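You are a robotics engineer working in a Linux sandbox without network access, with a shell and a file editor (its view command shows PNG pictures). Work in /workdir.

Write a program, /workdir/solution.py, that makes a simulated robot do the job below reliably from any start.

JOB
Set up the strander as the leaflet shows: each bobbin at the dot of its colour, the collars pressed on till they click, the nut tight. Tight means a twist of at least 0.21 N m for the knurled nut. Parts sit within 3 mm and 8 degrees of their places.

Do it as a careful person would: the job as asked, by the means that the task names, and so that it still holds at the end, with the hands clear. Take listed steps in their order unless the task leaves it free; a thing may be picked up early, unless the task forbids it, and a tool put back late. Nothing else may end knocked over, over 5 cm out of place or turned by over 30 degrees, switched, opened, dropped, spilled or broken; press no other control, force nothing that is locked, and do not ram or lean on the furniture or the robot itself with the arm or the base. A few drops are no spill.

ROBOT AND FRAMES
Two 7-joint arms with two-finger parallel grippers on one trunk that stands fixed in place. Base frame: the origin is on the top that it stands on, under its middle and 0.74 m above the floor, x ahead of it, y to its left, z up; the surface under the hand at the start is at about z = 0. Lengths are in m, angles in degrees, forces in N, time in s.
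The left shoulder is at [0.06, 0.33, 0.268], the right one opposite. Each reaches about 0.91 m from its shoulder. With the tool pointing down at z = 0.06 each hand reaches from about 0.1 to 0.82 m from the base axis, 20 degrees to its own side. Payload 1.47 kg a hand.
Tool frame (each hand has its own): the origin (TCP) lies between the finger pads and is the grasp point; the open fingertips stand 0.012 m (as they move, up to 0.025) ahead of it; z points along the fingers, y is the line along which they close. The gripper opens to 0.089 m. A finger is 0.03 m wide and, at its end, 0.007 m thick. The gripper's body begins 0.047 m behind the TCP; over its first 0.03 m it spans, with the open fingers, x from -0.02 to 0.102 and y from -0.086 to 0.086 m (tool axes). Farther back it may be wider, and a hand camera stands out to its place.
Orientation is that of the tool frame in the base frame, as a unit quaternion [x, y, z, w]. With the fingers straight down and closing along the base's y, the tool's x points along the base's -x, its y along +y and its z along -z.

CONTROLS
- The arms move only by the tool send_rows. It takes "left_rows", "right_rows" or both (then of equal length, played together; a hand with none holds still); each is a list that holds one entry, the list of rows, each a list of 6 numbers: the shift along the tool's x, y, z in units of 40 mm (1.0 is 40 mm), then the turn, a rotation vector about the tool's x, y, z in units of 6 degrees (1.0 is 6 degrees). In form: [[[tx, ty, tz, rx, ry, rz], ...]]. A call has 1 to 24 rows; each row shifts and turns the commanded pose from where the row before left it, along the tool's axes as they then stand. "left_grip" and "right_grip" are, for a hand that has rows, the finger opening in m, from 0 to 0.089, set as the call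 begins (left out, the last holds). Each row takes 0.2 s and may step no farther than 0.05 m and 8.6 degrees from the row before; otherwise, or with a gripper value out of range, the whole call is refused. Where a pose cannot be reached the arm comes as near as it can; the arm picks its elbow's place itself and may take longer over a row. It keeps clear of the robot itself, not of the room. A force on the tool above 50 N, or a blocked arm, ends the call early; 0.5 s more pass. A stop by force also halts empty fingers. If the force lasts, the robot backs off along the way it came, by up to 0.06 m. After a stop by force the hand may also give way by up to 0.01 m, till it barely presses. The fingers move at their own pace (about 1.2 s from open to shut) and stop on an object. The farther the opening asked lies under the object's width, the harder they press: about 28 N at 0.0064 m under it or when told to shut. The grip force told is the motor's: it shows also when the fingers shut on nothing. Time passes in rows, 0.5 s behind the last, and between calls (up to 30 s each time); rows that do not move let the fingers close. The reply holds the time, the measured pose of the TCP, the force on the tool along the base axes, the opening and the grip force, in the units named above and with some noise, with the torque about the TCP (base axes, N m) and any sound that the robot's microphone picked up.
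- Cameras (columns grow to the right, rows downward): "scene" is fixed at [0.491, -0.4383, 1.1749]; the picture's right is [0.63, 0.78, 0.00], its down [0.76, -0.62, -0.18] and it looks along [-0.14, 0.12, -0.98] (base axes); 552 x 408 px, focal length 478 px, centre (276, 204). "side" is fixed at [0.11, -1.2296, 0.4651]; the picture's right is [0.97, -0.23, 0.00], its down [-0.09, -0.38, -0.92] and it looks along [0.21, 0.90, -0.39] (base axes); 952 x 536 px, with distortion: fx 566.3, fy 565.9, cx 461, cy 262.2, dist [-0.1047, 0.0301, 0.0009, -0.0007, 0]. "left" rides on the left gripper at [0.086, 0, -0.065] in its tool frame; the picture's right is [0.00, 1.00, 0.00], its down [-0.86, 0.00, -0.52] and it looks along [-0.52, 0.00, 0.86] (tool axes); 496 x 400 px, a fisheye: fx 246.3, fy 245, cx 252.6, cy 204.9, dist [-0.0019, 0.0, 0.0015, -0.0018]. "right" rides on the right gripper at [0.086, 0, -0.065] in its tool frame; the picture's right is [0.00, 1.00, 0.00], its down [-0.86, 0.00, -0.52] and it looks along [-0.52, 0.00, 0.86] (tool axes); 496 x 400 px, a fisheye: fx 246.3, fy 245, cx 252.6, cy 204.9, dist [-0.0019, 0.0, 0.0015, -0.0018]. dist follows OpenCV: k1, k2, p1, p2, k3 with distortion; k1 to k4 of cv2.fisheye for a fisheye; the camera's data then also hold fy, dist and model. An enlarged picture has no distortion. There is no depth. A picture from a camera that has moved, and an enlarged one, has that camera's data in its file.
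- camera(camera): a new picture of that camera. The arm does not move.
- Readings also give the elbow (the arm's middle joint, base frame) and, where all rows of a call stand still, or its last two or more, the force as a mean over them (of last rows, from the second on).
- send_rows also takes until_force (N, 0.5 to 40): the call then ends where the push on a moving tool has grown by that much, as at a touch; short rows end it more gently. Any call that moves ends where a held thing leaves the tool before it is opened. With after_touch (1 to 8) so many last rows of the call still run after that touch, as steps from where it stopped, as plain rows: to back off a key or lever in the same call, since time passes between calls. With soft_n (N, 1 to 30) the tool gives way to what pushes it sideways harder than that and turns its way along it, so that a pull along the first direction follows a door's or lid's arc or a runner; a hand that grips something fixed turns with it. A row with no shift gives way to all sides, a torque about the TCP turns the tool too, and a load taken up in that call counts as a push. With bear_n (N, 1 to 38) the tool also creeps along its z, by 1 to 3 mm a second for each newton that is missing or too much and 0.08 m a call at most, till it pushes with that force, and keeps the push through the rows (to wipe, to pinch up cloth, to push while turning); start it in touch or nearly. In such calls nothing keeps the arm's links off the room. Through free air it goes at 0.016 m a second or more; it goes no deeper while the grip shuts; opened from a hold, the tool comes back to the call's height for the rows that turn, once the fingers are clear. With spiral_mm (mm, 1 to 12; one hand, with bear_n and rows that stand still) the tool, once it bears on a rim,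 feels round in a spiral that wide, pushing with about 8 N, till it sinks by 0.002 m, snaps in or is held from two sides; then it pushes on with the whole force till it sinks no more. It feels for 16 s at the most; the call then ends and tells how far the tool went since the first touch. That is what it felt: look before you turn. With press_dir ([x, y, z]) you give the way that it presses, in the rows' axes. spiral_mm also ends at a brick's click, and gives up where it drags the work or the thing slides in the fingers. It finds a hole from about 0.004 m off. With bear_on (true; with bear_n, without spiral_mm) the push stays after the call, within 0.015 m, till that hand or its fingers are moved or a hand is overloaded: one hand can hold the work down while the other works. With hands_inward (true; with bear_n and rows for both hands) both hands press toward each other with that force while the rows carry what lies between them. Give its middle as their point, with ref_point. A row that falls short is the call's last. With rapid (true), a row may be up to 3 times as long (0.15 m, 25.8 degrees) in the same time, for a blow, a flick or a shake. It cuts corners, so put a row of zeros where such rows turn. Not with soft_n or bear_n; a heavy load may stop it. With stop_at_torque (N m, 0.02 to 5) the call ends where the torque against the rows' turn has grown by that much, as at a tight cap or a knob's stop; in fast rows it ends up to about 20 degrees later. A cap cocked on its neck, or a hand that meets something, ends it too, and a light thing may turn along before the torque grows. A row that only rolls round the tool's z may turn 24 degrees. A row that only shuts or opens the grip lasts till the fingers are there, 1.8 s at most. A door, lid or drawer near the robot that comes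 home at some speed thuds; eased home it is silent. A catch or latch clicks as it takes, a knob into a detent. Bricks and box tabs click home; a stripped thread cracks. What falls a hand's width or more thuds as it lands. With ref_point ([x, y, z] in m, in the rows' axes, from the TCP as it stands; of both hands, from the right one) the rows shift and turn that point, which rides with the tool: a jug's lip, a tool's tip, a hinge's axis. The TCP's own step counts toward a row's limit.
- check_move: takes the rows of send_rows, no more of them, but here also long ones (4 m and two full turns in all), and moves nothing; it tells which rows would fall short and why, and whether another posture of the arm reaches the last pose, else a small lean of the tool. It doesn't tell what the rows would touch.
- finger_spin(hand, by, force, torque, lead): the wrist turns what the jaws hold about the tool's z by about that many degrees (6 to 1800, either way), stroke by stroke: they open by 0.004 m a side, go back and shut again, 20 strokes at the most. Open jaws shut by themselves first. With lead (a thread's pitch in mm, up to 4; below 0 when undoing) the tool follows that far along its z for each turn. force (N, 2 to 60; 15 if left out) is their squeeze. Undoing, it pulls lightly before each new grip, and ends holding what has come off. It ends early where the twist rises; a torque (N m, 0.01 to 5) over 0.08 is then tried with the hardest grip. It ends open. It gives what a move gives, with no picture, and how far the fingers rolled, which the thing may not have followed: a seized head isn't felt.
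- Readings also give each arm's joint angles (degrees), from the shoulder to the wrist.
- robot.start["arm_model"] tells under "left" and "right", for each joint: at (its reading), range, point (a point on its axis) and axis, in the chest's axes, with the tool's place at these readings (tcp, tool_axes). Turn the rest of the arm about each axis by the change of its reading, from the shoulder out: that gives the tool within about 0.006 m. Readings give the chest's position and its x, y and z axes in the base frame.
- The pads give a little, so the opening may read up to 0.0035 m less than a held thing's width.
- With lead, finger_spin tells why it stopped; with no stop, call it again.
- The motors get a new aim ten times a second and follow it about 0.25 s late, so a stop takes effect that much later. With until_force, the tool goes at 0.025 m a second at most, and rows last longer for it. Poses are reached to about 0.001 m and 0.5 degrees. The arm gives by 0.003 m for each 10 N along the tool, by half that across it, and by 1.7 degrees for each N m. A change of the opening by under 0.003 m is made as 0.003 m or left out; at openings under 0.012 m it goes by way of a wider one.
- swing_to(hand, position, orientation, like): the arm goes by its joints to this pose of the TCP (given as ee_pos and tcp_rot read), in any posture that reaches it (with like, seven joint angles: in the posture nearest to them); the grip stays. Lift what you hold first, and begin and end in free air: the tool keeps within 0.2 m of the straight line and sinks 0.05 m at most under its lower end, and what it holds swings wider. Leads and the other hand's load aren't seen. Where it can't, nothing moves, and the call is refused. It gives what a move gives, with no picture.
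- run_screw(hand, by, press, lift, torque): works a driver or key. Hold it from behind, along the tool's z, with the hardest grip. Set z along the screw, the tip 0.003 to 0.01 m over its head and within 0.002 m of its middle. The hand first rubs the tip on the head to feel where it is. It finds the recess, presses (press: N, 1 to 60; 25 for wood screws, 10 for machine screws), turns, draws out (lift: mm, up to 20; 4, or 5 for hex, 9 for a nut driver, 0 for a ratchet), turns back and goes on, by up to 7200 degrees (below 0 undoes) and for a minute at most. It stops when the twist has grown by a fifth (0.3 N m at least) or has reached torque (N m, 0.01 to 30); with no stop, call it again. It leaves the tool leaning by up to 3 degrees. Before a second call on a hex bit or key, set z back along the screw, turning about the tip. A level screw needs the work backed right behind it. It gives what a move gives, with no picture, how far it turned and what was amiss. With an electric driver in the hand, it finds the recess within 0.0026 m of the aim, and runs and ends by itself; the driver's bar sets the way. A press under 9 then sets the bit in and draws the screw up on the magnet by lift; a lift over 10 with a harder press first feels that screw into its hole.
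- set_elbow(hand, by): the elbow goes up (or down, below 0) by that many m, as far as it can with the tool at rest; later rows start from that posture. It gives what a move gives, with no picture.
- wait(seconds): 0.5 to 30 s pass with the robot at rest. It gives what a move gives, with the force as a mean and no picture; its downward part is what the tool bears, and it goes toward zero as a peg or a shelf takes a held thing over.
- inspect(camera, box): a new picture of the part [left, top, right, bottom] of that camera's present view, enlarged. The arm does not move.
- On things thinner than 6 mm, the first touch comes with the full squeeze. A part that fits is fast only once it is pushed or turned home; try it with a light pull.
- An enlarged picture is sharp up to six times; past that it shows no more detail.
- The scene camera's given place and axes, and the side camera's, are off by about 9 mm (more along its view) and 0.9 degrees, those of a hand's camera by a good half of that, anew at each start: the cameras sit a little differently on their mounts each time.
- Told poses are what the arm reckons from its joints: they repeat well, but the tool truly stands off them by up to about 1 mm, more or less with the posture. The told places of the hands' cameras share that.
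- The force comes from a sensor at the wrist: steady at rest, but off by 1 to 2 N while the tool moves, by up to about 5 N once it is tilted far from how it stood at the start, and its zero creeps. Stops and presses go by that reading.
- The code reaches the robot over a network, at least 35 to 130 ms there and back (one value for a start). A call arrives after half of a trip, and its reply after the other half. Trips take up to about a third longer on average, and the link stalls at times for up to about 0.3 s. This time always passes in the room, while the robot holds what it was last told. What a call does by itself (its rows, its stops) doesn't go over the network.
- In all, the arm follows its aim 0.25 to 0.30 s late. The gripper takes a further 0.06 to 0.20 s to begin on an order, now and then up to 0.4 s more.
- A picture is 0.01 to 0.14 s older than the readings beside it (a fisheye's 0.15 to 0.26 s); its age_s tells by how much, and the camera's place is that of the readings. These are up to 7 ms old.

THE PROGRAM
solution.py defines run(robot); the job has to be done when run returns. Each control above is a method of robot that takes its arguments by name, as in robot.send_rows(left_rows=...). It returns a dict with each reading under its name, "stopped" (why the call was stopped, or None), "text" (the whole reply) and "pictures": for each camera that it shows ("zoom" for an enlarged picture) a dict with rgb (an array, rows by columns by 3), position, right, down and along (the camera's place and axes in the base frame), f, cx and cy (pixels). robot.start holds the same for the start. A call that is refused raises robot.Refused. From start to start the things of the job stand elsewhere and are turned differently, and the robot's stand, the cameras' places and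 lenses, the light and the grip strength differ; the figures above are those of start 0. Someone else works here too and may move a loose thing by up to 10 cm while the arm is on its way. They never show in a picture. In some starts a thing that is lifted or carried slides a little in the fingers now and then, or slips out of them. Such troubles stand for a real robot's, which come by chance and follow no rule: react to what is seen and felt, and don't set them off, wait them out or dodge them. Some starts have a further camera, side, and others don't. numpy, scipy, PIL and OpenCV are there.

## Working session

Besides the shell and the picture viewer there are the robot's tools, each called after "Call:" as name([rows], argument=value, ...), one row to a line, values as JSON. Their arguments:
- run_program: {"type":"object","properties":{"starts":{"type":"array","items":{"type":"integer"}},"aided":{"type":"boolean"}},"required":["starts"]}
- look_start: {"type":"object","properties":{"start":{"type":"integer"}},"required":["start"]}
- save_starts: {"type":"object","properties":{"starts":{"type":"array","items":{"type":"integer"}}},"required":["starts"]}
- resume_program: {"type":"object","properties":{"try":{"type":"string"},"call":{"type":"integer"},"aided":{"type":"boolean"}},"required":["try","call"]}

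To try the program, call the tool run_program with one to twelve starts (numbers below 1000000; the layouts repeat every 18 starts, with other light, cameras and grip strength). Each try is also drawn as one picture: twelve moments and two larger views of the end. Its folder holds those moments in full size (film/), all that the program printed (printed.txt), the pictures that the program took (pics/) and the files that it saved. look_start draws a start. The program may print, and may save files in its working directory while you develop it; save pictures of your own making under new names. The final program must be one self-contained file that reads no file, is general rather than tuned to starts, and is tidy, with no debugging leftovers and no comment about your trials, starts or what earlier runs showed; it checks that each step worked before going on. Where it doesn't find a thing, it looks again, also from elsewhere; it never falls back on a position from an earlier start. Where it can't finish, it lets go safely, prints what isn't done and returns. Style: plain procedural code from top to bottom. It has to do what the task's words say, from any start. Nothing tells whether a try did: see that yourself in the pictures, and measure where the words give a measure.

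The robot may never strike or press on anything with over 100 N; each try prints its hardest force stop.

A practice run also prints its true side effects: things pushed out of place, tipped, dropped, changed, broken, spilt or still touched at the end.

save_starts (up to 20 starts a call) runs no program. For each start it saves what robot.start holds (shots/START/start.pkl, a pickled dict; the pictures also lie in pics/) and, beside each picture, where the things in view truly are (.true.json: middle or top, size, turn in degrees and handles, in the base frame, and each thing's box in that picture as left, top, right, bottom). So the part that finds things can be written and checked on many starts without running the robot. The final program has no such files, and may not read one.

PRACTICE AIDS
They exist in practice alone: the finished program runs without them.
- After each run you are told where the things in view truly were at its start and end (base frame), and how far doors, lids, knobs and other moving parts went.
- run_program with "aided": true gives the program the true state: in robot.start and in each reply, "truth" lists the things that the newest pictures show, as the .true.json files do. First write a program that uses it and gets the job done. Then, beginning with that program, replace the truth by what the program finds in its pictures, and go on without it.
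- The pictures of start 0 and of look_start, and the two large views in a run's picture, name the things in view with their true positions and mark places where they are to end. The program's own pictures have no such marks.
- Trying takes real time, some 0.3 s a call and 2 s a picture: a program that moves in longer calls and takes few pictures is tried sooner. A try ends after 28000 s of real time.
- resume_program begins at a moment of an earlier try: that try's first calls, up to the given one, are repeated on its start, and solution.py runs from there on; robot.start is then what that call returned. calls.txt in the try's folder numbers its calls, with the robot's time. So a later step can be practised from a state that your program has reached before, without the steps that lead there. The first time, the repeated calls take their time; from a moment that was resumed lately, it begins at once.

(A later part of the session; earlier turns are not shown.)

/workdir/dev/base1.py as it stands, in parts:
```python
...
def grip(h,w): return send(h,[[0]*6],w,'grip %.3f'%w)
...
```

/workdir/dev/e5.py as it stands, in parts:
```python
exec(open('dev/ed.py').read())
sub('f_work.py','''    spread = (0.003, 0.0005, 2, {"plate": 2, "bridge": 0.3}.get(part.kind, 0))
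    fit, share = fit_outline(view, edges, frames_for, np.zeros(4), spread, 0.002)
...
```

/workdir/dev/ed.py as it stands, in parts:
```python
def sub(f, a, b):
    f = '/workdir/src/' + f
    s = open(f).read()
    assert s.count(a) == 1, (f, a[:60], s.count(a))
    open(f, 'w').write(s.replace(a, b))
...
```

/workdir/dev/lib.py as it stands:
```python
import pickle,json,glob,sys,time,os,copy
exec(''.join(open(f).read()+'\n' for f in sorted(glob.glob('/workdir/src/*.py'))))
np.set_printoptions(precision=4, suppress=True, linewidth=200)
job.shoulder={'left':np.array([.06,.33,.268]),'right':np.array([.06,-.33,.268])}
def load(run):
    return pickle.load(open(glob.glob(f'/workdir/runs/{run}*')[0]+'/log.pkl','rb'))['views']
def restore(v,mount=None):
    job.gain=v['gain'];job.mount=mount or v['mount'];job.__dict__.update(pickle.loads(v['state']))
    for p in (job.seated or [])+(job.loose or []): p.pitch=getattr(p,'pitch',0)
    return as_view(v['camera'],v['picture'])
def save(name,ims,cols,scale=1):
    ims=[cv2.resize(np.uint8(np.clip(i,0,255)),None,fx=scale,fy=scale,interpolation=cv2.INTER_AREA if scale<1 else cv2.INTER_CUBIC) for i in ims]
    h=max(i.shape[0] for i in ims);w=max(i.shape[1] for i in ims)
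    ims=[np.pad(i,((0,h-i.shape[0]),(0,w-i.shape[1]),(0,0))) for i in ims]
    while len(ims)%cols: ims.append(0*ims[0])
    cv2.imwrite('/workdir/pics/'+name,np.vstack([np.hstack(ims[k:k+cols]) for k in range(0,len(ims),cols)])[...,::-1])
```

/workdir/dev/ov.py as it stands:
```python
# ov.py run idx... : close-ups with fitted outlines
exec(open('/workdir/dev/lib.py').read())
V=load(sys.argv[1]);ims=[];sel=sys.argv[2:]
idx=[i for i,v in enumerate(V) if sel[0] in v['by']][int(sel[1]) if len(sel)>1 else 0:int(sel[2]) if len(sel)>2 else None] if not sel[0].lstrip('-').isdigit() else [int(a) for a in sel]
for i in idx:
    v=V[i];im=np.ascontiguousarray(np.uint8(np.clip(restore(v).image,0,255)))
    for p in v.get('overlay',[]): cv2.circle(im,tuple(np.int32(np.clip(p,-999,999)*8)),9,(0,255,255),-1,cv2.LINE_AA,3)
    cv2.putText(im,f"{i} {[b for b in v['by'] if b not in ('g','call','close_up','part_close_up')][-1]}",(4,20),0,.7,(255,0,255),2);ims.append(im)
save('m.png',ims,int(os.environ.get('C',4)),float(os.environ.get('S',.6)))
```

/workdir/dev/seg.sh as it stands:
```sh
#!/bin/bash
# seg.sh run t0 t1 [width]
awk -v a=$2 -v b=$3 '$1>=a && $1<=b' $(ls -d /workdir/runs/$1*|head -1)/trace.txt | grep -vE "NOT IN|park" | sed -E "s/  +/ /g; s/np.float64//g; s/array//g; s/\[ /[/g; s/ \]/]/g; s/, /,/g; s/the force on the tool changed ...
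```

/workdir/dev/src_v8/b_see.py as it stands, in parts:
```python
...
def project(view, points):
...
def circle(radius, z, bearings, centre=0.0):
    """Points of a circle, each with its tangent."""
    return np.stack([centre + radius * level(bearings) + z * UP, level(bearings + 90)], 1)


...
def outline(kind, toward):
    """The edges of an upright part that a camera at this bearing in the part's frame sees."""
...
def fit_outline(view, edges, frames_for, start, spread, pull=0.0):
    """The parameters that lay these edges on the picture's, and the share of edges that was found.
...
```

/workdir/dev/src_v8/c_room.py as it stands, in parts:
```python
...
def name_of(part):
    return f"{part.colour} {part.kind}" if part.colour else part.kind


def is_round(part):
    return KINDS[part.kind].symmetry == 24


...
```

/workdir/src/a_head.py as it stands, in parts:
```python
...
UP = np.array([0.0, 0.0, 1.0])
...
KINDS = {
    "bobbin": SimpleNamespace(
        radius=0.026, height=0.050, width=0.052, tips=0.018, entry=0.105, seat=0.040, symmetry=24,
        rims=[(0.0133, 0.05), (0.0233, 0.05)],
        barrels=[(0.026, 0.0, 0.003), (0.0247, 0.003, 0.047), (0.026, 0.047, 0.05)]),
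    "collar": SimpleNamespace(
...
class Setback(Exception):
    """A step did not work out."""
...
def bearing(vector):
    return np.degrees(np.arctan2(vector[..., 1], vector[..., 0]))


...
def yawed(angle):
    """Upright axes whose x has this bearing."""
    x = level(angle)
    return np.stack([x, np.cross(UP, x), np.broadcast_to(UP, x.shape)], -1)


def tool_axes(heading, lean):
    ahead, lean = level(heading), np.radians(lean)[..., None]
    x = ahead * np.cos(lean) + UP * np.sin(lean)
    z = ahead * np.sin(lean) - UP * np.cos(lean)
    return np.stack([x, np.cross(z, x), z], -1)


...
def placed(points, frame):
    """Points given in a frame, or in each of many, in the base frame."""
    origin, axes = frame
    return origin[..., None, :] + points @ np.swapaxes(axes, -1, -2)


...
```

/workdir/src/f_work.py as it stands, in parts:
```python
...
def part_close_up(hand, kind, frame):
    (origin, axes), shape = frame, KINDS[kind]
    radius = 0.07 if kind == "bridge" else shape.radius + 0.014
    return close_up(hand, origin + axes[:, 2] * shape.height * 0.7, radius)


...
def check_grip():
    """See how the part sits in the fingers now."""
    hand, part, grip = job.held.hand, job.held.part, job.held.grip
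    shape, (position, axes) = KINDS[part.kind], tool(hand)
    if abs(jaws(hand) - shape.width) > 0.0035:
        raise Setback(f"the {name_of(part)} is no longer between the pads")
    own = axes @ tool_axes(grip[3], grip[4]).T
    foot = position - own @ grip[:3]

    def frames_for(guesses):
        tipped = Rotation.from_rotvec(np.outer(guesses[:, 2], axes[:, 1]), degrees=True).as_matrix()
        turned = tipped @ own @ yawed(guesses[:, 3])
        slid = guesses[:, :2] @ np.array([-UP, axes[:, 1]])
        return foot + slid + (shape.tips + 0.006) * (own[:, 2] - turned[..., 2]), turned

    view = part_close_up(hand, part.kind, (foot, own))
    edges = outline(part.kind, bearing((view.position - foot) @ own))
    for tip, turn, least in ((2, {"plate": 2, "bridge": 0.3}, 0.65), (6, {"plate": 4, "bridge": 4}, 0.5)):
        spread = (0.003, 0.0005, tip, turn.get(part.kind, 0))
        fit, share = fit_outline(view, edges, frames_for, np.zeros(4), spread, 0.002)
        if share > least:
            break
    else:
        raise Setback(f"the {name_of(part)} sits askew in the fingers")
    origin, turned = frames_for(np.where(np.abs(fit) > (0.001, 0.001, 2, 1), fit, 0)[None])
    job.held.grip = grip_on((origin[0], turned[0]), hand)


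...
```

```bash
cd /workdir; dev/seg.sh 045_start302 425 475 200; echo; dev/seg.sh 045_start304 830 900 200; echo; dev/seg.sh 045_start311 175 275 200
```

```text
 428.5 send_ l 24 {'until_force': 5,'soft_n': 2} [0.282 0.176 0.0812 15.0605 -0.015] F [-0.1,0.2,-2.3] w 0.0515 ["row 24 (left hand): TOUCH
 428.5 lower -0.0 mm
 429.5 send_ l 1 {'left_grip': 0.062} [0.2822 0.176 0.0813 15.0605 -0.015] F [0.0,0.0,-0.5] w 0.0619 
 430.7 send_ l 3 [0.2816 0.1761 0.1657 15.0603 0.0836] F [-0.2,0.2,-0.7] w 0.0619 
 431.8 picture 39 inspect left
 431.8 measure ('bobbin',([0.6,0.1,0.8]),(0.0),0.95)
 431.8 is_seated ('white bobbin',np.True_)
 431.8 mount ==== DONE white bobbin
 431.8 recover 
 431.8 ---- state 7 collar
 431.8 plan ('collar',([0.3138,-0.1434,0.]),'left','cost 0.7',([300.,0.]),'to',([0.281 ,0.1759,0.091]))
 433.8 send_ l 1 [0.2827 0.176 0.1948 15.0604 0.0986] F [0.2,0.1,-0.4] w 0.0619 
 438.0 send_ l 18 [0.306 -0.1298 0.1946 -60.1581 0.0575] F [-0.3,0.1,-0.7] w 0.0619 
 438.9 send_ l 1 [0.306 -0.1293 0.1954 -60.1007 0.0574] F [0.1,0.3,-0.3] w 0.0619 
 439.9 picture 40 camera left
 439.9 look_at (([0.3138,-0.1434,0.]),10)
 439.9 find ('collar',([0.3142,-0.1448,0.]),0)
 439.9 plan ('collar',([0.3142,-0.1448,0.]),'left','cost 0.7',([300.,0.]),'to',([0.281 ,0.1759,0.091]))
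 442.9 send_ l 1 {'left_grip': 0.034} [0.306 -0.1293 0.1953 -60.1007 0.0574] F [0.1,0.2,-0.4] w 0.0339 
 444.1 send_ l 2 [0.3145 -0.1447 0.1951 -60.1581 0.0575] F [0.0,0.2,-0.7] w 0.0339 
 445.3 send_ l 3 [0.3143 -0.1447 0.0933 -60.1581 0.0575] F [0.2,0.4,-0.6] w 0.0339 
 446.4 picture 41 inspect left
 446.4 measure ('collar',([-0.6,-0.2,0.]),(0.0),0.93)
 447.4 send_ l 1 [0.3137 -0.1454 0.0936 -60.1007 0.0574] F [0.2,0.1,-0.8] w 0.0339 
 450.9 send_ l 14 {'until_force': 6} [0.3141 -0.1453 0.029 -60.1581 0.0575] F [-0.1,0.2,-0.2] w 0.0339 
 452.2 send_ l 1 {'left_grip': 0.016} [0.3141 -0.1452 0.029 -60.1007 0.0574] F [-0.1,0.0,-0.2] w 0.016 
 453.4 send_ l 1 {'left_grip': 0.034} [0.314 -0.1453 0.0289 -60.1007 0.0574] F [-0.1,0.1,-0.2] w 0.0339 
 453.4 SETBACK in take the fingers missed the collar
 453.4 SETBACK in mount the fingers missed the collar
 453.4 recover 
 453.4 ---- state 8 collar
 454.7 send_ l 2 [0.3139 -0.1443 0.0863 -60.1009 0.2139] F [-0.4,-0.1,-0.2] w 0.0339 
 459.1 send_ l 19 [0.2985 0.1463 0.2334 -60.1009 0.2139] F [0.1,0.1,-0.6] w 0.0339 
 460.0 send_ l 1 [0.2986 0.1462 0.2335 -60.2573 0.0575] F [0.1,0.0,-0.7] w 0.0339 
 461.0 picture 42 inspect left
 461.0 measure ('collar',None,None,0.5)
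 461.0 is_seated ('collar',False)
 461.0 plan ('collar',([0.2437,-0.106 ,0.]),'left','cost 1.4',([225.,0.]),'to',([0.281 ,0.1759,0.091]))
 465.9 send_ l 15 [0.2553 -0.0955 0.1989 225.0283 -0.1497] F [0.0,0.2,-0.5] w 0.0339 
 466.7 send_ l 1 [0.2554 -0.0952 0.196 225.178 -0.1058] F [0.2,0.1,-0.4] w 0.0339 
 467.8 picture 43 camera left
 467.8 look_at (([0.2437,-0.106 ,0.]),10)
 471.4 send_ l 11 [0.2821 -0.1457 0.1696 -67.4117 0.1271] F [-0.2,0.2,-0.4] w 0.0339 
 474.1 send_ l 10 [0.2667 -0.1062 0.141 -0.1146 -0.1146] F [0.2,0.1,-0.4] w 0.0339 
 474.9 send_ l 1 [0.2665 -0.1063 0.1377 -0.1146 -0.1146] F [-0.1,0.1,-0.4] w 0.0339 

 830.7 send_ l 11 [0.4371 0.1765 0.176 -44.9223 0.1059] F [0.5,-0.1,0.4] w 0.0 
 833.4 send_ l 10 [0.4298 -0.0157 0.196 -44.9224 -0.0438] F [0.1,0.4,0.8] w 0.0 
 834.2 send_ l 1 [0.4298 -0.0158 0.1961 -45.0282 0.] F [0.3,0.1,1.0] w 0.0 
 835.3 picture 66 camera left
 835.3 look_at (([0.4422,-0.0266,0.]),3)
 835.3 find ('plate',([0.4425,-0.0267,0.]),0)
 835.3 plan ('plate',([0.4425,-0.0267,0.]),'left','cost 0.7',([285.,0.]),'to',([0.3251,0.2492,0.125]))
 838.1 send_ l 1 {'left_grip': 0.039} [0.4298 -0.0158 0.196 -45.0282 0.] F [0.3,0.1,1.0] w 0.0388 
 839.2 send_ l 2 [0.4413 -0.0272 0.1959 -51.5921 0.] F [0.2,0.2,0.2] w 0.0388 
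 840.5 send_ l 3 [0.4413 -0.027 0.0981 -51.5921 -0.2563] F [0.5,-0.1,0.9] w 0.0388 
 841.6 picture 67 inspect left
 841.6 measure ('plate',([-0.9,0.6,-0.]),(23.6),1.0)
 842.7 send_ l 1 [0.4408 -0.026 0.0977 -51.5921 -0.2563] F [0.4,-0.6,0.6] w 0.0388 
 846.2 send_ l 14 {'until_force': 6} [0.4406 -0.0267 0.0336 -51.592 -0.1032] F [0.3,0.0,0.7] w 0.0388 
 847.7 send_ l 1 {'left_grip': 0.021} [0.4404 -0.0264 0.033 -51.5921 -0.2563] F [0.5,0.2,0.6] w 0.03 
 848.7 send_ l 2 [0.4399 -0.0262 0.0984 -51.592 -0.1032] F [0.5,0.0,-0.1] w 0.0289 
 849.8 picture 68 inspect left
 849.8 SETBACK in check_grip the plate sits askew in the fingers
 849.8 SETBACK in take the plate sits askew in the fingers
 849.8 SETBACK in mount the plate sits askew in the fingers
 851.5 send_ l 1 {'left_grip': 0.039} [0.44 -0.0264 0.0983 -51.592 -0.1032] F [0.4,0.1,0.2] w 0.0388 
 853.3 send_ l 5 [0.4403 -0.0263 0.2634 -51.6952 -0.1031] F [0.2,0.1,0.0] w 0.0388 
 854.4 send_ l 2 [0.4405 -0.0282 0.2644 -44.9223 -0.1059] F [0.6,0.0,0.3] w 0.0388 
 855.2 send_ l 1 [0.4404 -0.0282 0.2642 -44.9223 -0.1059] F [0.6,0.0,0.2] w 0.0388 
 856.3 picture 69 camera left
 856.3 look_at (([0.44 ,-0.0264,0.]),3)
 856.3 recover 
 856.3 ---- state 14 plate
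 860.8 send_ l 15 [0.349 0.2249 0.2681 -44.9224 0.] F [0.4,0.0,0.6] w 0.0388 
 861.6 send_ l 1 [0.3491 0.225 0.2682 -44.9223 -0.1059] F [0.3,-0.1,0.7] w 0.0388 
 862.8 picture 70 inspect left
 862.8 measure ('plate',None,None,0.38)
 862.8 is_seated ('plate',False)
 862.8 plan ('plate',([0.4387,-0.029 ,0.]),'left','cost 0.8',([285.,0.]),'to',([0.3251,0.2492,0.125]))
 867.1 send_ l 15 [0.4263 -0.0182 0.2011 -45.0283 -0.2555] F [0.6,-0.4,0.9] w 0.0388 
 868.0 send_ l 1 [0.4264 -0.0181 0.1968 -45.0282 -0.1058] F [0.4,-0.1,0.2] w 0.0388 
 869.1 picture 71 camera left
 869.1 look_at (([0.4387,-0.029 ,0.]),3)
 869.1 find ('plate',([0.4385,-0.0287,0.]),0)
 869.1 plan ('plate',([0.4385,-0.0287,0.]),'right','cost 0.7',([0.,0.]),'to',([0.3251,0.2492,0.125]))
 874.5 send_ l 19 [0.538 0.338 0.2525 -0.2292 -0.1146] F [0.2,-0.4,0.3] w 0.0388 
 879.0 send_ l 19 [0.3611 0.6639 0.3083 47.285 0.0131] F [0.5,0.1,0.5] w 0.0388 
 883.5 send_ l 19 [0.0241 0.7489 0.3604 94.6201 0.0065] F [0.5,-0.2,0.5] w 0.0388 
 884.5 set_e l {'by': 0.15} [0.0245 0.749 0.3603 94.6201 0.0065] F [0.5,-0.2,0.3] w 0.0388 ['left hand out of reach,approached as far as the arm can: row 1']
 885.4 send_ l 1 [0.0245 0.749 0.3603 94.6201 0.0065] F [0.5,-0.1,0.3] w 0.0388 
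 887.0 send_ r 1 {'right_grip': 0.039} [0.0233 -0.748 0.3593 264.8943 -0.0773] F [-0.1,-0.3,-0.3] w 0.0388 
 891.5 send_ r 18 [0.3351 -0.6741 0.2784 -56.4618 -0.2561] F [-0.2,-0.3,-0.5] w 0.0388 
 895.8 send_ r 18 [0.5206 -0.3715 0.189 -15.1743 -0.0454] F [-0.3,-0.1,-0.2] w 0.0388 
 899.8 send_ r 17 [0.4385 -0.0284 0.1052 23.1815 0.] F [0.0,-0.5,-0.7] w 0.0388 

 175.1 send_ r 1 {'right_grip': 0.062} [0.2379 0.0505 0.0808 29.907 0.0812] F [0.6,-0.3,0.4] w 0.0614 
 176.3 send_ r 3 [0.2381 0.0503 0.165 29.907 0.0812] F [0.4,-0.6,0.3] w 0.0614 
 177.3 picture 19 inspect right
 177.3 measure ('bobbin',([0.3,0.6,0.8]),(345.0),0.94)
 177.3 is_seated ('red bobbin',np.True_)
 177.3 mount ==== DONE red bobbin
 177.3 recover 
 177.3 ---- state 2 blue bobbin
 177.3 plan ('blue bobbin',([0.1981,0.3282,0.]),'left','cost 5.7',([0.,-20.]),'to',([0.2818,-0.0256,0.04]))
 182.2 send_ r 19 [0.5142 -0.2364 0.233 -11.5929 -0.2627] F [0.5,-0.1,0.1] w 0.0614 
 186.4 send_ r 18 [0.4071 -0.6382 0.2972 -53.0793 -0.1535] F [0.2,-0.3,0.3] w 0.0614 
 190.6 send_ r 18 [0.0249 -0.7492 0.3582 265.542 0.0715] F [0.6,-0.3,0.5] w 0.0614 
 191.9 set_e r {'by': 0.15} [0.0251 -0.7496 0.3583 265.5418 -0.0063] F [0.1,-0.3,0.1] w 0.0614 ['right hand out of reach,approached as far as the arm can: row 1']
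 192.7 send_ r 1 [0.0251 -0.7495 0.3582 265.5419 0.0778] F [0.3,-0.2,0.3] w 0.0614 
 193.5 send_ r 1 [0.0227 -0.7489 0.3602 264.7321 -0.4084] F [0.3,-0.3,0.2] w 0.0614 
 197.9 send_ l 18 [0.2534 0.5491 0.2854 48.9827 -4.7638] F [0.0,-0.2,0.0] w 0.0888 
 198.8 set_e l {'by': 0.15} [0.2535 0.5495 0.2853 48.9744 -4.9247] F [0.0,0.1,0.0] w 0.0888 ['left hand out of reach,approached as far as the arm can: row 1']
 203.0 send_ l 18 [0.2166 0.3291 0.201 0.2185 -9.8697] F [-0.2,-0.2,0.3] w 0.0888 
 203.7 send_ l 1 [0.2166 0.3284 0.1969 0.2284 -9.8699] F [0.2,0.4,-0.4] w 0.0888 
 204.8 picture 20 camera left
 204.8 look_at (([0.1981,0.3282,0.]),13)
 204.8 find ('blue bobbin',([0.2 ,0.33,0.]),0)
 204.8 plan ('blue bobbin',([0.2 ,0.33,0.]),'left','cost 5.6',([0.,-20.]),'to',([0.2818,-0.0256,0.04]))
 206.8 send_ l 1 {'left_grip': 0.062} [0.2165 0.3284 0.1966 0.2284 -9.8699] F [-0.2,0.1,0.0] w 0.0622 
 208.2 send_ l 4 [0.2072 0.3301 0.1534 0.2854 -20.0366] F [-0.5,-0.4,0.0] w 0.0622 
 209.2 send_ l 2 [0.2076 0.3303 0.1097 0.2655 -20.0363] F [-0.2,0.3,-0.3] w 0.0622 
 210.2 picture 21 inspect left
 210.2 measure ('blue bobbin',([0.1,-0.4,0.]),(0.0),1.0)
 211.2 send_ l 1 [0.2078 0.3303 0.11 0.2654 -19.9235] F [0.1,-0.1,0.3] w 0.0622 
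 211.9 send_ l 1 [0.2079 0.3291 0.1089 -0.2854 -20.0366] F [-0.6,-0.1,0.0] w 0.0622 
 215.4 send_ l 14 {'until_force': 6} [0.208 0.3293 0.0434 -0.2854 -20.0366] F [-0.6,0.1,-0.1] w 0.0622 
 217.3 send_ l 1 {'left_grip': 0.044} [0.208 0.3293 0.0435 -0.1726 -20.0363] F [-0.5,-0.2,0.2] w 0.0514 
 218.4 send_ l 2 [0.2073 0.3292 0.1083 -0.1726 -20.0363] F [0.0,-0.3,-2.1] w 0.0514 
 218.4 take ('blue bobbin',([0.008 ,-0.0003,0.0435,-0.1726,-20.0363]))
 219.3 send_ l 1 [0.2084 0.3295 0.1149 -0.1723 -19.9235] F [-0.4,-0.1,-1.8] w 0.0514 
 223.1 send_ l 16 [0.3061 0.1885 0.2711 -75.1544 -20.2828] F [-0.3,0.4,-2.3] w 0.0514 
 224.0 set_e l {'by': 0.15} [0.306 0.1889 0.2711 -75.0818 -20.1086] F [-0.3,0.6,-2.3] w 0.0514 ['left hand out of reach,approached as far as the arm can: row 1']
 227.5 send_ l 14 [0.2744 -0.0304 0.1792 209.7442 -19.7501] F [0.1,0.4,-2.3] w 0.0514 
 228.3 send_ l 1 [0.2741 -0.0302 0.1667 209.7965 -19.9462] F [0.2,0.5,-2.4] w 0.0514 
 229.1 send_ l 1 [0.2748 -0.0287 0.1686 209.7909 -20.2636] F [-0.1,0.4,-1.9] w 0.0514 
 230.1 picture 22 inspect left
 230.1 check_grip ('blue bobbin',([-3.2,-0.1,8.8,0.]),0.78,[])
 231.2 send_ l 1 [0.2748 -0.029 0.1764 209.7909 -20.2636] F [-0.1,0.4,-2.6] w 0.0514 
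 232.2 send_ l 2 [0.2744 -0.0304 0.1768 209.9309 -24.5275] F [0.2,0.3,-2.0] w 0.0514 
 233.0 send_ l 1 [0.2731 -0.0304 0.1767 209.9715 -28.9371] F [0.3,1.0,-2.6] w 0.0514 
 233.8 send_ l 1 [0.273 -0.0302 0.1645 209.6734 -28.8681] F [-0.2,0.8,-2.1] w 0.0514 
 234.8 picture 23 inspect left
 234.8 check_grip ('blue bobbin',([-0.4,0.1,1.6,0.]),0.84,[])
 235.8 send_ l 1 [0.2731 -0.0302 0.1646 209.8366 -28.9162] F [0.2,0.7,-2.3] w 0.0514 
 236.6 send_ l 1 [0.2732 -0.0307 0.1494 209.8606 -29.1737] F [0.0,0.7,-1.8] w 0.0514 
 237.4 send_ l 1 [0.2734 -0.0303 0.149 209.8957 -28.7452] F [0.2,0.5,-2.0] w 0.0514 
 238.2 send_ l 1 [0.2724 -0.0303 0.1492 209.8115 -29.0102] F [0.4,0.4,-2.0] w 0.0514 
 239.0 send_ l 1 [0.2729 -0.0313 0.1487 210.3311 -28.5033] F [0.0,0.6,-2.3] w 0.0514 
 240.3 send_ l 24 {'until_force': 5,'soft_n': 2} [0.2714 -0.0324 0.1441 210.1547 -28.2108] F [0.3,-0.1,-2.1] w 0.0514 ["row 4 (left hand): TOUCH
 240.3 lower 65.1 mm
 244.3 send_ l 3 {'bear_n': 8,'spiral_mm': 4} [0.2701 -0.0339 0.119 210.7021 -27.172] F [0.5,-0.3,-2.7] w 0.0514 ['the left tool went since the first touch: [0.0004,0.0004,-0.0119]','row 3 (left hand)
 245.2 send_ l 15 {'until_force': 5,'soft_n': 2} [0.2701 -0.0339 0.1189 210.8653 -27.2215] F [0.2,0.0,-2.9] w 0.0514 ["row 2 (left hand): TOUCH
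 245.2 lower 39.9 mm
 246.3 send_ l 15 {'until_force': 10,'soft_n': 2} [0.2702 -0.0338 0.1186 210.8653 -27.2215] F [0.3,0.1,-3.0] w 0.0514 ["row 3 (left hand): TOUCH
 246.3 lower 39.6 mm
 247.3 send_ l 2 [0.2701 -0.0342 0.164 210.8545 -27.3104] F [0.4,0.9,-2.2] w 0.0514 
 248.4 picture 24 inspect left
 248.4 check_grip ('blue bobbin',([-0.4,0.5,1.8,0.]),0.75,[])
 249.3 send_ l 1 [0.2722 -0.0309 0.164 209.7838 -28.9816] F [0.1,0.7,-2.6] w 0.0514 
 250.1 send_ l 1 [0.2724 -0.031 0.149 209.7838 -28.9816] F [-0.3,0.9,-1.9] w 0.0514 
 251.3 send_ l 24 {'until_force': 5,'soft_n': 2} [0.2718 -0.0317 0.1457 209.7838 -28.9816] F [0.0,0.6,-1.6] w 0.0514 ["row 4 (left hand): TOUCH
 251.3 lower 66.6 mm
 258.1 send_ l 3 {'bear_n': 8,'spiral_mm': 4} [0.2693 -0.0334 0.1186 210.4779 -28.6428] F [0.8,-0.5,-2.9] w 0.0514 ['the left tool went since the first touch: [-0.0014,-0.0006,-0.015]','row 3 (left ha
 259.0 send_ l 15 {'until_force': 5,'soft_n': 2} [0.2693 -0.0334 0.1186 210.4779 -28.6428] F [0.4,0.0,-2.9] w 0.0514 ["row 2 (left hand): TOUCH
 259.0 lower 39.5 mm
 260.0 send_ l 15 {'until_force': 10,'soft_n': 2} [0.2694 -0.0334 0.1185 210.4779 -28.6428] F [0.3,0.8,-2.9] w 0.0514 ["row 3 (left hand): TOUCH
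 260.0 lower 39.4 mm
 261.0 send_ l 2 [0.2684 -0.0334 0.1637 210.6816 -28.9646] F [0.5,1.0,-2.0] w 0.0514 
 262.1 picture 25 inspect left
 262.1 check_grip ('blue bobbin',([0.2,0.1,2. ,0.]),0.89,[])
 263.0 send_ l 1 [0.2721 -0.032 0.1634 209.9921 -30.7934] F [-0.1,0.8,-2.0] w 0.0514 
 263.8 send_ l 1 [0.2712 -0.0321 0.1486 209.9627 -30.7648] F [0.2,0.8,-2.2] w 0.0514 
 264.6 send_ l 1 [0.2725 -0.0304 0.149 209.9921 -30.7934] F [-0.2,0.6,-2.2] w 0.0514 
 265.4 send_ l 1 [0.2718 -0.0318 0.1484 209.9627 -30.7648] F [0.2,0.7,-2.3] w 0.0514 
 267.0 send_ l 24 {'until_force': 5,'soft_n': 2} [0.2701 -0.0331 0.1372 209.7367 -30.5364] F [-0.8,0.3,-2.1] w 0.0514 ["row 6 (left hand): TOUCH
 267.0 lower 58.5 mm
 269.2 send_ l 21 {'until_force': 10,'soft_n': 2} [0.2684 -0.0341 0.1199 209.8219 -30.3937] F [-0.5,-0.4,-2.5] w 0.0514 ["row 9 (left hand): TOUCH
 269.2 lower 41.2 mm
 270.2 send_ l 2 [0.2679 -0.0336 0.164 209.6493 -30.4514] F [0.3,0.8,-2.3] w 0.0514 
 270.2 SETBACK in mount the blue bobbin does not go on
 272.3 send_ l 3 [0.2399 -0.0236 0.1672 222.9105 -30.5086] F [0.0,0.4,-2.1] w 0.0514 
 273.5 send_ l 3 [0.202 -0.0113 0.1511 242.8099 -30.588] F [-0.1,0.9,-2.2] w 0.0514 
 274.8 send_ l 3 [0.1722 -0.007 0.1515 262.2602 -30.5181] F [-0.4,0.5,-2.1] w 0.0514 
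```

```bash
cd /workdir; python3 dev/ov.py 045_start311 21 22 23 24 25; dev/seg.sh 045_start311 275 400 170 | grep -vE "send_ . [0-9]+ \[" | head -40
```

```text
 278.7 set_e l {'by': 0.15} [0.1245 -0.0392 0.1152 -58.2154 -30.8938] F [-1.0,0.3,-2.2] w 0.0514 ['left hand out of reach,approached as far as the arm can: row 1']
 280.6 set_e l {'by': 0.15} [0.1079 -0.0574 0.1106 -45.2544 -30.7769] F [-0.6,0.5,-1.9] w 0.0514 ['left hand out of reach,approached as far as the arm can: row 1']
 284.1 send_ l 8 {'until_force': 5,'soft_n': 2} [0.1082 -0.0576 0.0454 -45.2544 -30.7769] F [-0.6,0.1,-1.8] w 0.0514 ["row 7 (left hand): TOUCH
 284.1 lower 6.7 mm
 285.3 send_ l 1 {'left_grip': 0.062} [0.1082 -0.0577 0.0454 -45.2544 -30.7769] F [-0.5,0.1,-0.1] w 0.0614 
 286.3 set_down ('blue bobbin',0)
 286.3 recover 
 286.3 ---- state 3 blue bobbin
 294.6 picture 26 inspect left
 294.6 measure ('bobbin',None,None,0.13)
 294.6 is_seated ('blue bobbin',False)
 294.6 plan ('blue bobbin',([0.1 ,-0.05,0.]),'left','cost 1.9',([15.,0.]),'to',([0.2818,-0.0256,0.04]))
 299.3 set_e l {'by': 0.15} [0.0862 -0.0421 0.1955 -30.2688 0.0508] F [0.1,-0.2,-0.1] w 0.0614 ['left hand out of reach,approached as far as the arm can: row 1']
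 301.2 picture 27 camera left
 301.2 look_at (([0.1 ,-0.05,0.]),13)
 305.6 picture 28 inspect left
 305.6 pose_in ('blue bobbin','sure 0.73',([0.0989,-0.0481,0.]),0,0,'TRUE',[])
 305.6 find ('blue bobbin',([0.0989,-0.0481,0.]),0)
 305.6 plan ('blue bobbin',([0.0989,-0.0481,0.]),'right','cost 3.3',([330.,0.]),'to',([0.2818,-0.0256,0.04]))
 322.4 set_e l {'by': 0.15} [0.3239 0.6455 0.3094 70.4628 0.1597] F [-0.3,0.0,-0.2] w 0.0614 ['left hand out of reach,approached as far as the arm can: row 1']
 327.1 set_e l {'by': 0.15} [0.0254 0.7482 0.3585 94.4581 0.162] F [-0.2,-0.1,-0.1] w 0.0614 ['left hand out of reach,approached as far as the arm can: row 1']
 329.5 send_ r 1 {'right_grip': 0.062} [0.0228 -0.749 0.3601 264.8094 -0.4086] F [0.3,-0.4,0.1] w 0.0614 
 341.9 set_e r {'by': 0.15} [0.2817 -0.1541 0.203 -46.1567 -0.1953] F [0.0,-0.4,0.1] w 0.0614 ['right hand out of reach,approached as far as the arm can: row 1']
 346.6 set_e r {'by': 0.15} [0.0999 -0.0481 0.1132 -30.0178 0.0217] F [0.2,-0.5,-0.2] w 0.0614 ['right hand out of reach,approached as far as the arm can: row 1']
 349.2 picture 29 inspect right
 349.2 measure ('blue bobbin',([-0.3,0.5,0.]),(0.0),1.0)
 353.7 send_ r 14 {'until_force': 6} [0.098 -0.0475 0.0415 -30.0179 -0.251] F [0.0,-0.5,0.2] w 0.0614 
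 355.6 send_ r 1 {'right_grip': 0.044} [0.0979 -0.0476 0.0415 -30.0179 -0.251] F [0.2,-0.6,0.3] w 0.0514 
 356.8 take ('blue bobbin',([-0.0005,0.0003,0.0415,-30.0179,-0.251]))
 362.3 picture 30 inspect right
 362.3 check_grip ('blue bobbin',([-0. ,-0.6,-0.9,0.]),1.0,[])
 367.1 send_ r 24 {'until_force': 5,'soft_n': 2} [0.2812 -0.0255 0.1301 -14.5912 -0.0291] F [-0.2,-0.6,-2.1] w 0.0514 ["row 9 (right hand): TOUCH
 367.1 lower 48.5 mm
 371.4 send_ r 18 {'until_force': 10,'soft_n': 2} [0.2809 -0.026 0.0816 -14.7047 -0.1136] F [-0.5,-1.1,-1.3] w 0.0514 ["row 18 (right hand): TOUCH
 371.4 lower 0.0 mm
 372.4 send_ r 1 {'right_grip': 0.062} [0.2809 -0.026 0.0814 -14.7049 -0.1283] F [-0.1,-0.5,0.6] w 0.0622 
 374.7 picture 31 inspect right
 374.7 measure ('bobbin',([0.7,-0.1,0.9]),(375.0),0.94)
 374.7 is_seated ('blue bobbin',np.True_)
 374.7 mount ==== DONE blue bobbin
```

View /workdir/pics/m.png

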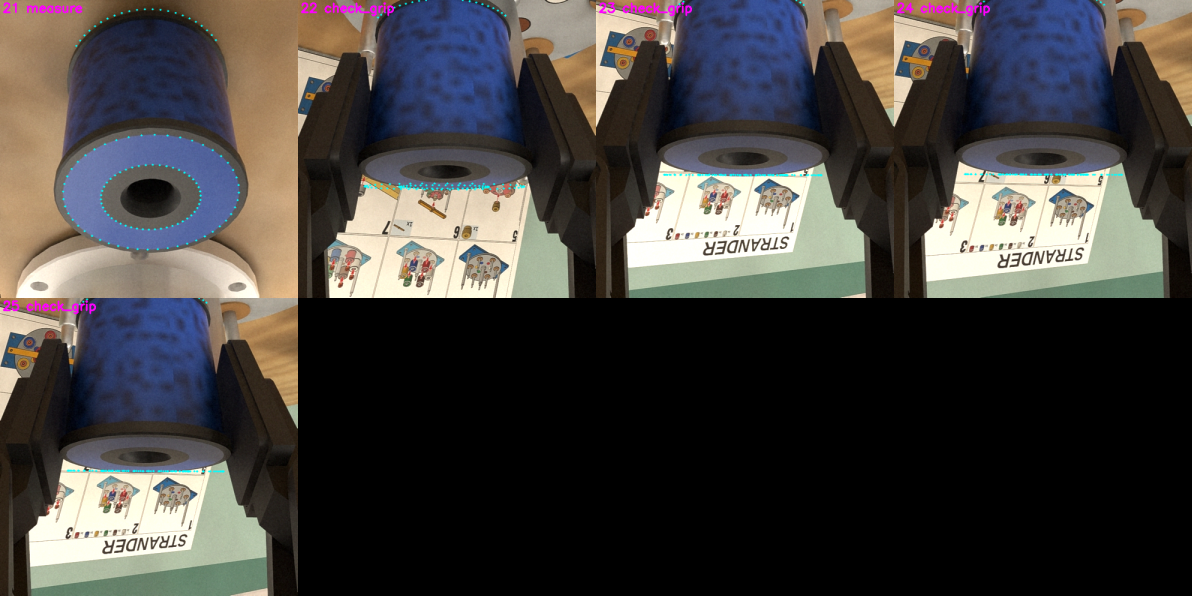

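```bash
cd /workdir; cat > dev/t42.py <<'E'
# check_grip on logged views: narrow first pass against the wide one
exec(open('/workdir/dev/lib.py').read())
from multiprocessing import Pool
def work(run):
    V=load(run);out=[]
    for i,v in enumerate(V):
        if 'check_grip' not in v['by'] or not v.get('held'): continue
        view=restore(v);held=pickle.loads(v['held']);part,grip=held.part,held.grip
        shape,(position,axes)=KINDS[part.kind],v['tool']
        own=axes@tool_axes(grip[3],grip[4]).T;foot=position-own@grip[:3]
        def frames_for(guesses):
            tipped=Rotation.from_rotvec(np.outer(guesses[:,2],axes[:,1]),degrees=True).as_matrix()
            turned=tipped@own@yawed(guesses[:,3])
            slid=guesses[:,:2]@np.array([-UP,axes[:,1]])
            return foot+slid+(shape.tips+0.006)*(own[:,2]-turned[...,2]),turned
        edges=outline(part.kind,bearing((view.position-foot)@own));r=[];ims=[]
        for sl,tip,turn in ((0.0007,0.7,{"plate":1,"bridge":0.3}),(0.003,2,{"plate":2,"bridge":0.3})):
            fit,share=fit_outline(view,edges,frames_for,np.zeros(4),(sl,0.0005,tip,turn.get(part.kind,0)),0.002)
            r.append((fit*(1000,1000,1,1),share))
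            im=np.ascontiguousarray(np.uint8(np.clip(view.image,0,255)))
            for p in project(view,placed(edges[:,0],frames_for(fit[None])))[0]: cv2.circle(im,tuple(int(x) for x in p),2,(0,255,255),-1)
            ims.append(cv2.resize(im,(200,200),interpolation=cv2.INTER_AREA))
        out.append((run,i,name_of(part),grip[4],r,ims))
    return out
runs=[d.split('/')[-1] for d in sorted(glob.glob('/workdir/runs/02[3-9]*')+glob.glob('/workdir/runs/03[2-9]*')+glob.glob('/workdir/runs/04*')) if os.path.exists(d+'/log.pkl')]
with Pool(2) as p: R=sum(p.map(work,runs,1),[])
pickle.dump(R,open('/tmp/t42.pkl','wb'))
E
time OMP_NUM_THREADS=1 python3 dev/t42.py; cat > /tmp/t.py <<'E'
exec(open('/workdir/dev/lib.py').read())
R=pickle.load(open('/tmp/t42.pkl','rb'));print(len(R));ims=[]
for k in KINDS: print(k,np.percentile([r[4][0][1] for r in R if r[2].endswith(k)],[0,2,5,10,25,50]).round(2))
for run,i,n,lean,(a,b),im in R:
    if (np.abs(a[0]-b[0])>(1,1,2,1)).any():
        print(len(ims)//2,run,i,n,round(lean),a[0].round(1),round(a[1],2),b[0].round(1),round(b[1],2));ims+=im
save('m.png',ims[:48],8,0.8)
E
python3 /tmp/t.py
```

```text
635
bobbin [0.33 0.73 0.88 0.97 0.99 1.  ]
collar [0.17 0.71 0.73 0.74 0.78 0.8 ]
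plate [0.21 0.74 0.81 0.82 0.83 0.87]
nut [0.8  0.82 0.86 0.89 0.91 0.92]
bridge [0.46 0.47 0.72 0.92 0.94 0.96]
die [0.71 0.73 0.74 0.74 0.75 0.78]
0 024_start13 32 blue bobbin 0 [-2.   1.2  2.5  0. ] 0.44 [ 5.   0.3 -1.   0. ] 1.0
1 024_start13 47 green bobbin 0 [ 0.2 -0.4  0.4  0. ] 0.83 [-0.8 -0.5 -1.1  0. ] 0.71
2 024_start17 73 plate 0 [2.9 0.3 0.8 0.4] 0.77 [ 4.2  0.3 -0.5 -0.2] 0.83
3 025_start29 24 red bobbin 0 [-0.8  0.2  2.1  0. ] 0.33 [ 6.8  1.  -0.7  0. ] 0.97
4 033_start115 79 bridge 0 [ 1.9 -1.   0.6  0.8] 0.46 [ 1.2 -0.9  6.2  0.1] 0.49
5 033_start115 80 bridge -16 [ 1.7 -0.2  1.4  1.7] 0.61 [0.5 0.6 7.6 1.3] 0.62
6 034_start115 11 bridge 0 [ 2.2 -0.5  1.6  0.3] 0.47 [ 1.7 -0.7  5.9  0.3] 0.49
7 045_start115 79 collar 0 [ 0.4 -0.5  2.1  0. ] 0.17 [ 6.   0.3 -0.9  0. ] 0.84
8 045_start303 33 green bobbin 10 [-1.5  0.3  1.2  0. ] 0.82 [-3.3  0.3 -0.8  0. ] 0.55
9 045_start304 68 plate 0 [-0.6  0.6 -0.3 -2.3] 0.21 [ 4.6 -0.2 -5.9  0.5] 0.27
10 045_start311 22 blue bobbin -20 [ 0.   0.1 -0.4  0. ] 0.96 [-3.6 -0.4 10.4  0. ] 0.84
11 045_start311 24 blue bobbin -29 [-0.4 -1.4  1.7  0. ] 0.73 [-0.3  0.2  2.   0. ] 0.78
real	1m33.379s
user	2m48.950s
sys	0m7.312s
```

View /workdir/pics/m.png

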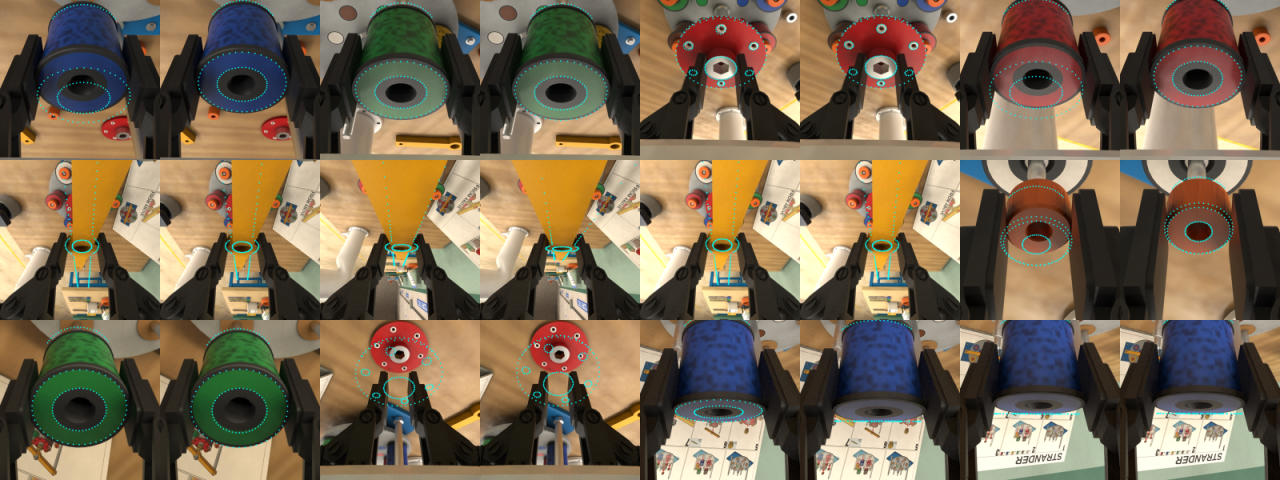

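```bash
cd /workdir; cat > /tmp/e2.py <<'E'
exec(open('/workdir/dev/ed.py').read())
sub('f_work.py', '''    view = part_close_up(hand, part.kind, (foot, own))
    edges = outline(part.kind, bearing((view.position - foot) @ own))
    for tip, turn, least in ((2, {"plate": 2, "bridge": 0.3}, 0.65), (6, {"plate": 4, "bridge": 4}, 0.5)):
        spread = (0.003, 0.0005, tip, turn.get(part.kind, 0))
        fit, share = fit_outline(view, edges, frames_for, np.zeros(4), spread, 0.002)
        if share > least:
            break
    else:
        raise Setback(f"the {name_of(part)} sits askew in the fingers")
''', '''    def fit_within(slide, tip, turn):
        spread = (slide, 0.0005, tip, 0 if is_round(part) else turn)
        return fit_outline(view, edges, frames_for, np.zeros(4), spread, 0.002)

    view = part_close_up(hand, part.kind, (foot, own))
    edges = outline(part.kind, bearing((view.position - foot) @ own))
    kept, slipped = fit_within(0.0007, 0.7, 0.3), fit_within(0.003, 2, 2 if part.kind == "plate" else 0.3)
    fit, share = kept if kept[1] > slipped[1] else slipped
    if share < 0.65:
        fit, share = fit_within(0.003, 6, 4)
    if share < 0.5:
        raise Setback(f"the {name_of(part)} sits askew in the fingers")
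''')
E
python3 /tmp/e2.py; dev/dbg.sh; cat dev/mock.py | head -30; OMP_NUM_THREADS=1 timeout 500 python3 dev/mock.py 15 2>&1 | tail -5
```

```text
1884 solution.py
"""kinematic stand-in: real planning and motion code, perception and contact stubbed"""
exec(open('/workdir/dev/kin.py').read())
W=pickle.load(open('/workdir/dev/worlds.pkl','rb'))
def ik(h,q,g,ga,its=3):
    for it in range(its):
        p,R,P,A=fk(h,q)
        e=np.r_[g-p,0.3*Rotation.from_matrix(ga@R.T).as_rotvec()]
        J=np.r_[np.cross(A,p-P).T,0.3*A.T]
        q=q+np.degrees(J.T@np.linalg.solve(J@J.T+1e-4*np.eye(6),e))
    return q
class Mock:
    class Refused(Exception): pass
    def __init__(s,start):
        s.start=start;s.q={h:np.array(start[h+'_joint angles'],float) for h in HANDS};s.w={h:0.089 for h in HANDS}
        s.aim={h:(np.array(start[h+'_ee_pos']),Rotation.from_quat(start[h+'_tcp_rot']).as_matrix()) for h in HANDS}
        s.t=0;s.gap=[];s.tag='start'
        s.g0={h:s.wallgap(h) for h in HANDS}
    def wallgap(s,h):
        p,R,P,A=fk(h,s.q[h]); m=P[3]+np.sign(job.shoulder[h][1])*A[3]*0.082
        return 0.467-(m-job.strander.centre)@level(job.wall_yaw)-0.045
    def reply(s,**k):
        r=dict(time_s=s.t,stopped=None,text='')
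        for h in HANDS:
            r.update({h+'_ee_pos':s.aim[h][0],h+'_tcp_rot':Rotation.from_matrix(s.aim[h][1]).as_quat(),h+'_grip_width':s.w[h],
                      h+'_joint angles':s.q[h],h+'_elbow':fk(h,s.q[h])[2][3],h+'_ft_force':np.zeros(3)})
        return r|k
    def send_rows(s,**k):
        h='left' if 'left_rows' in k else 'right'
        if h+'_grip' in k: s.w[h]=k[h+'_grip']+(0.008 if sys._getframe(4).f_code.co_name=='grasp' and k[h+'_grip']<s.w[h] and sys._getframe(4).f_locals.get('stance') is not None else 0)
        for row in k[h+'_rows'][0]:
15 15 wall None start gap 0.168 least 0.029 ('right', 'start', array([-20.,  14.,  36.,  80.,  -8.,  89., 121.])) 12s
```

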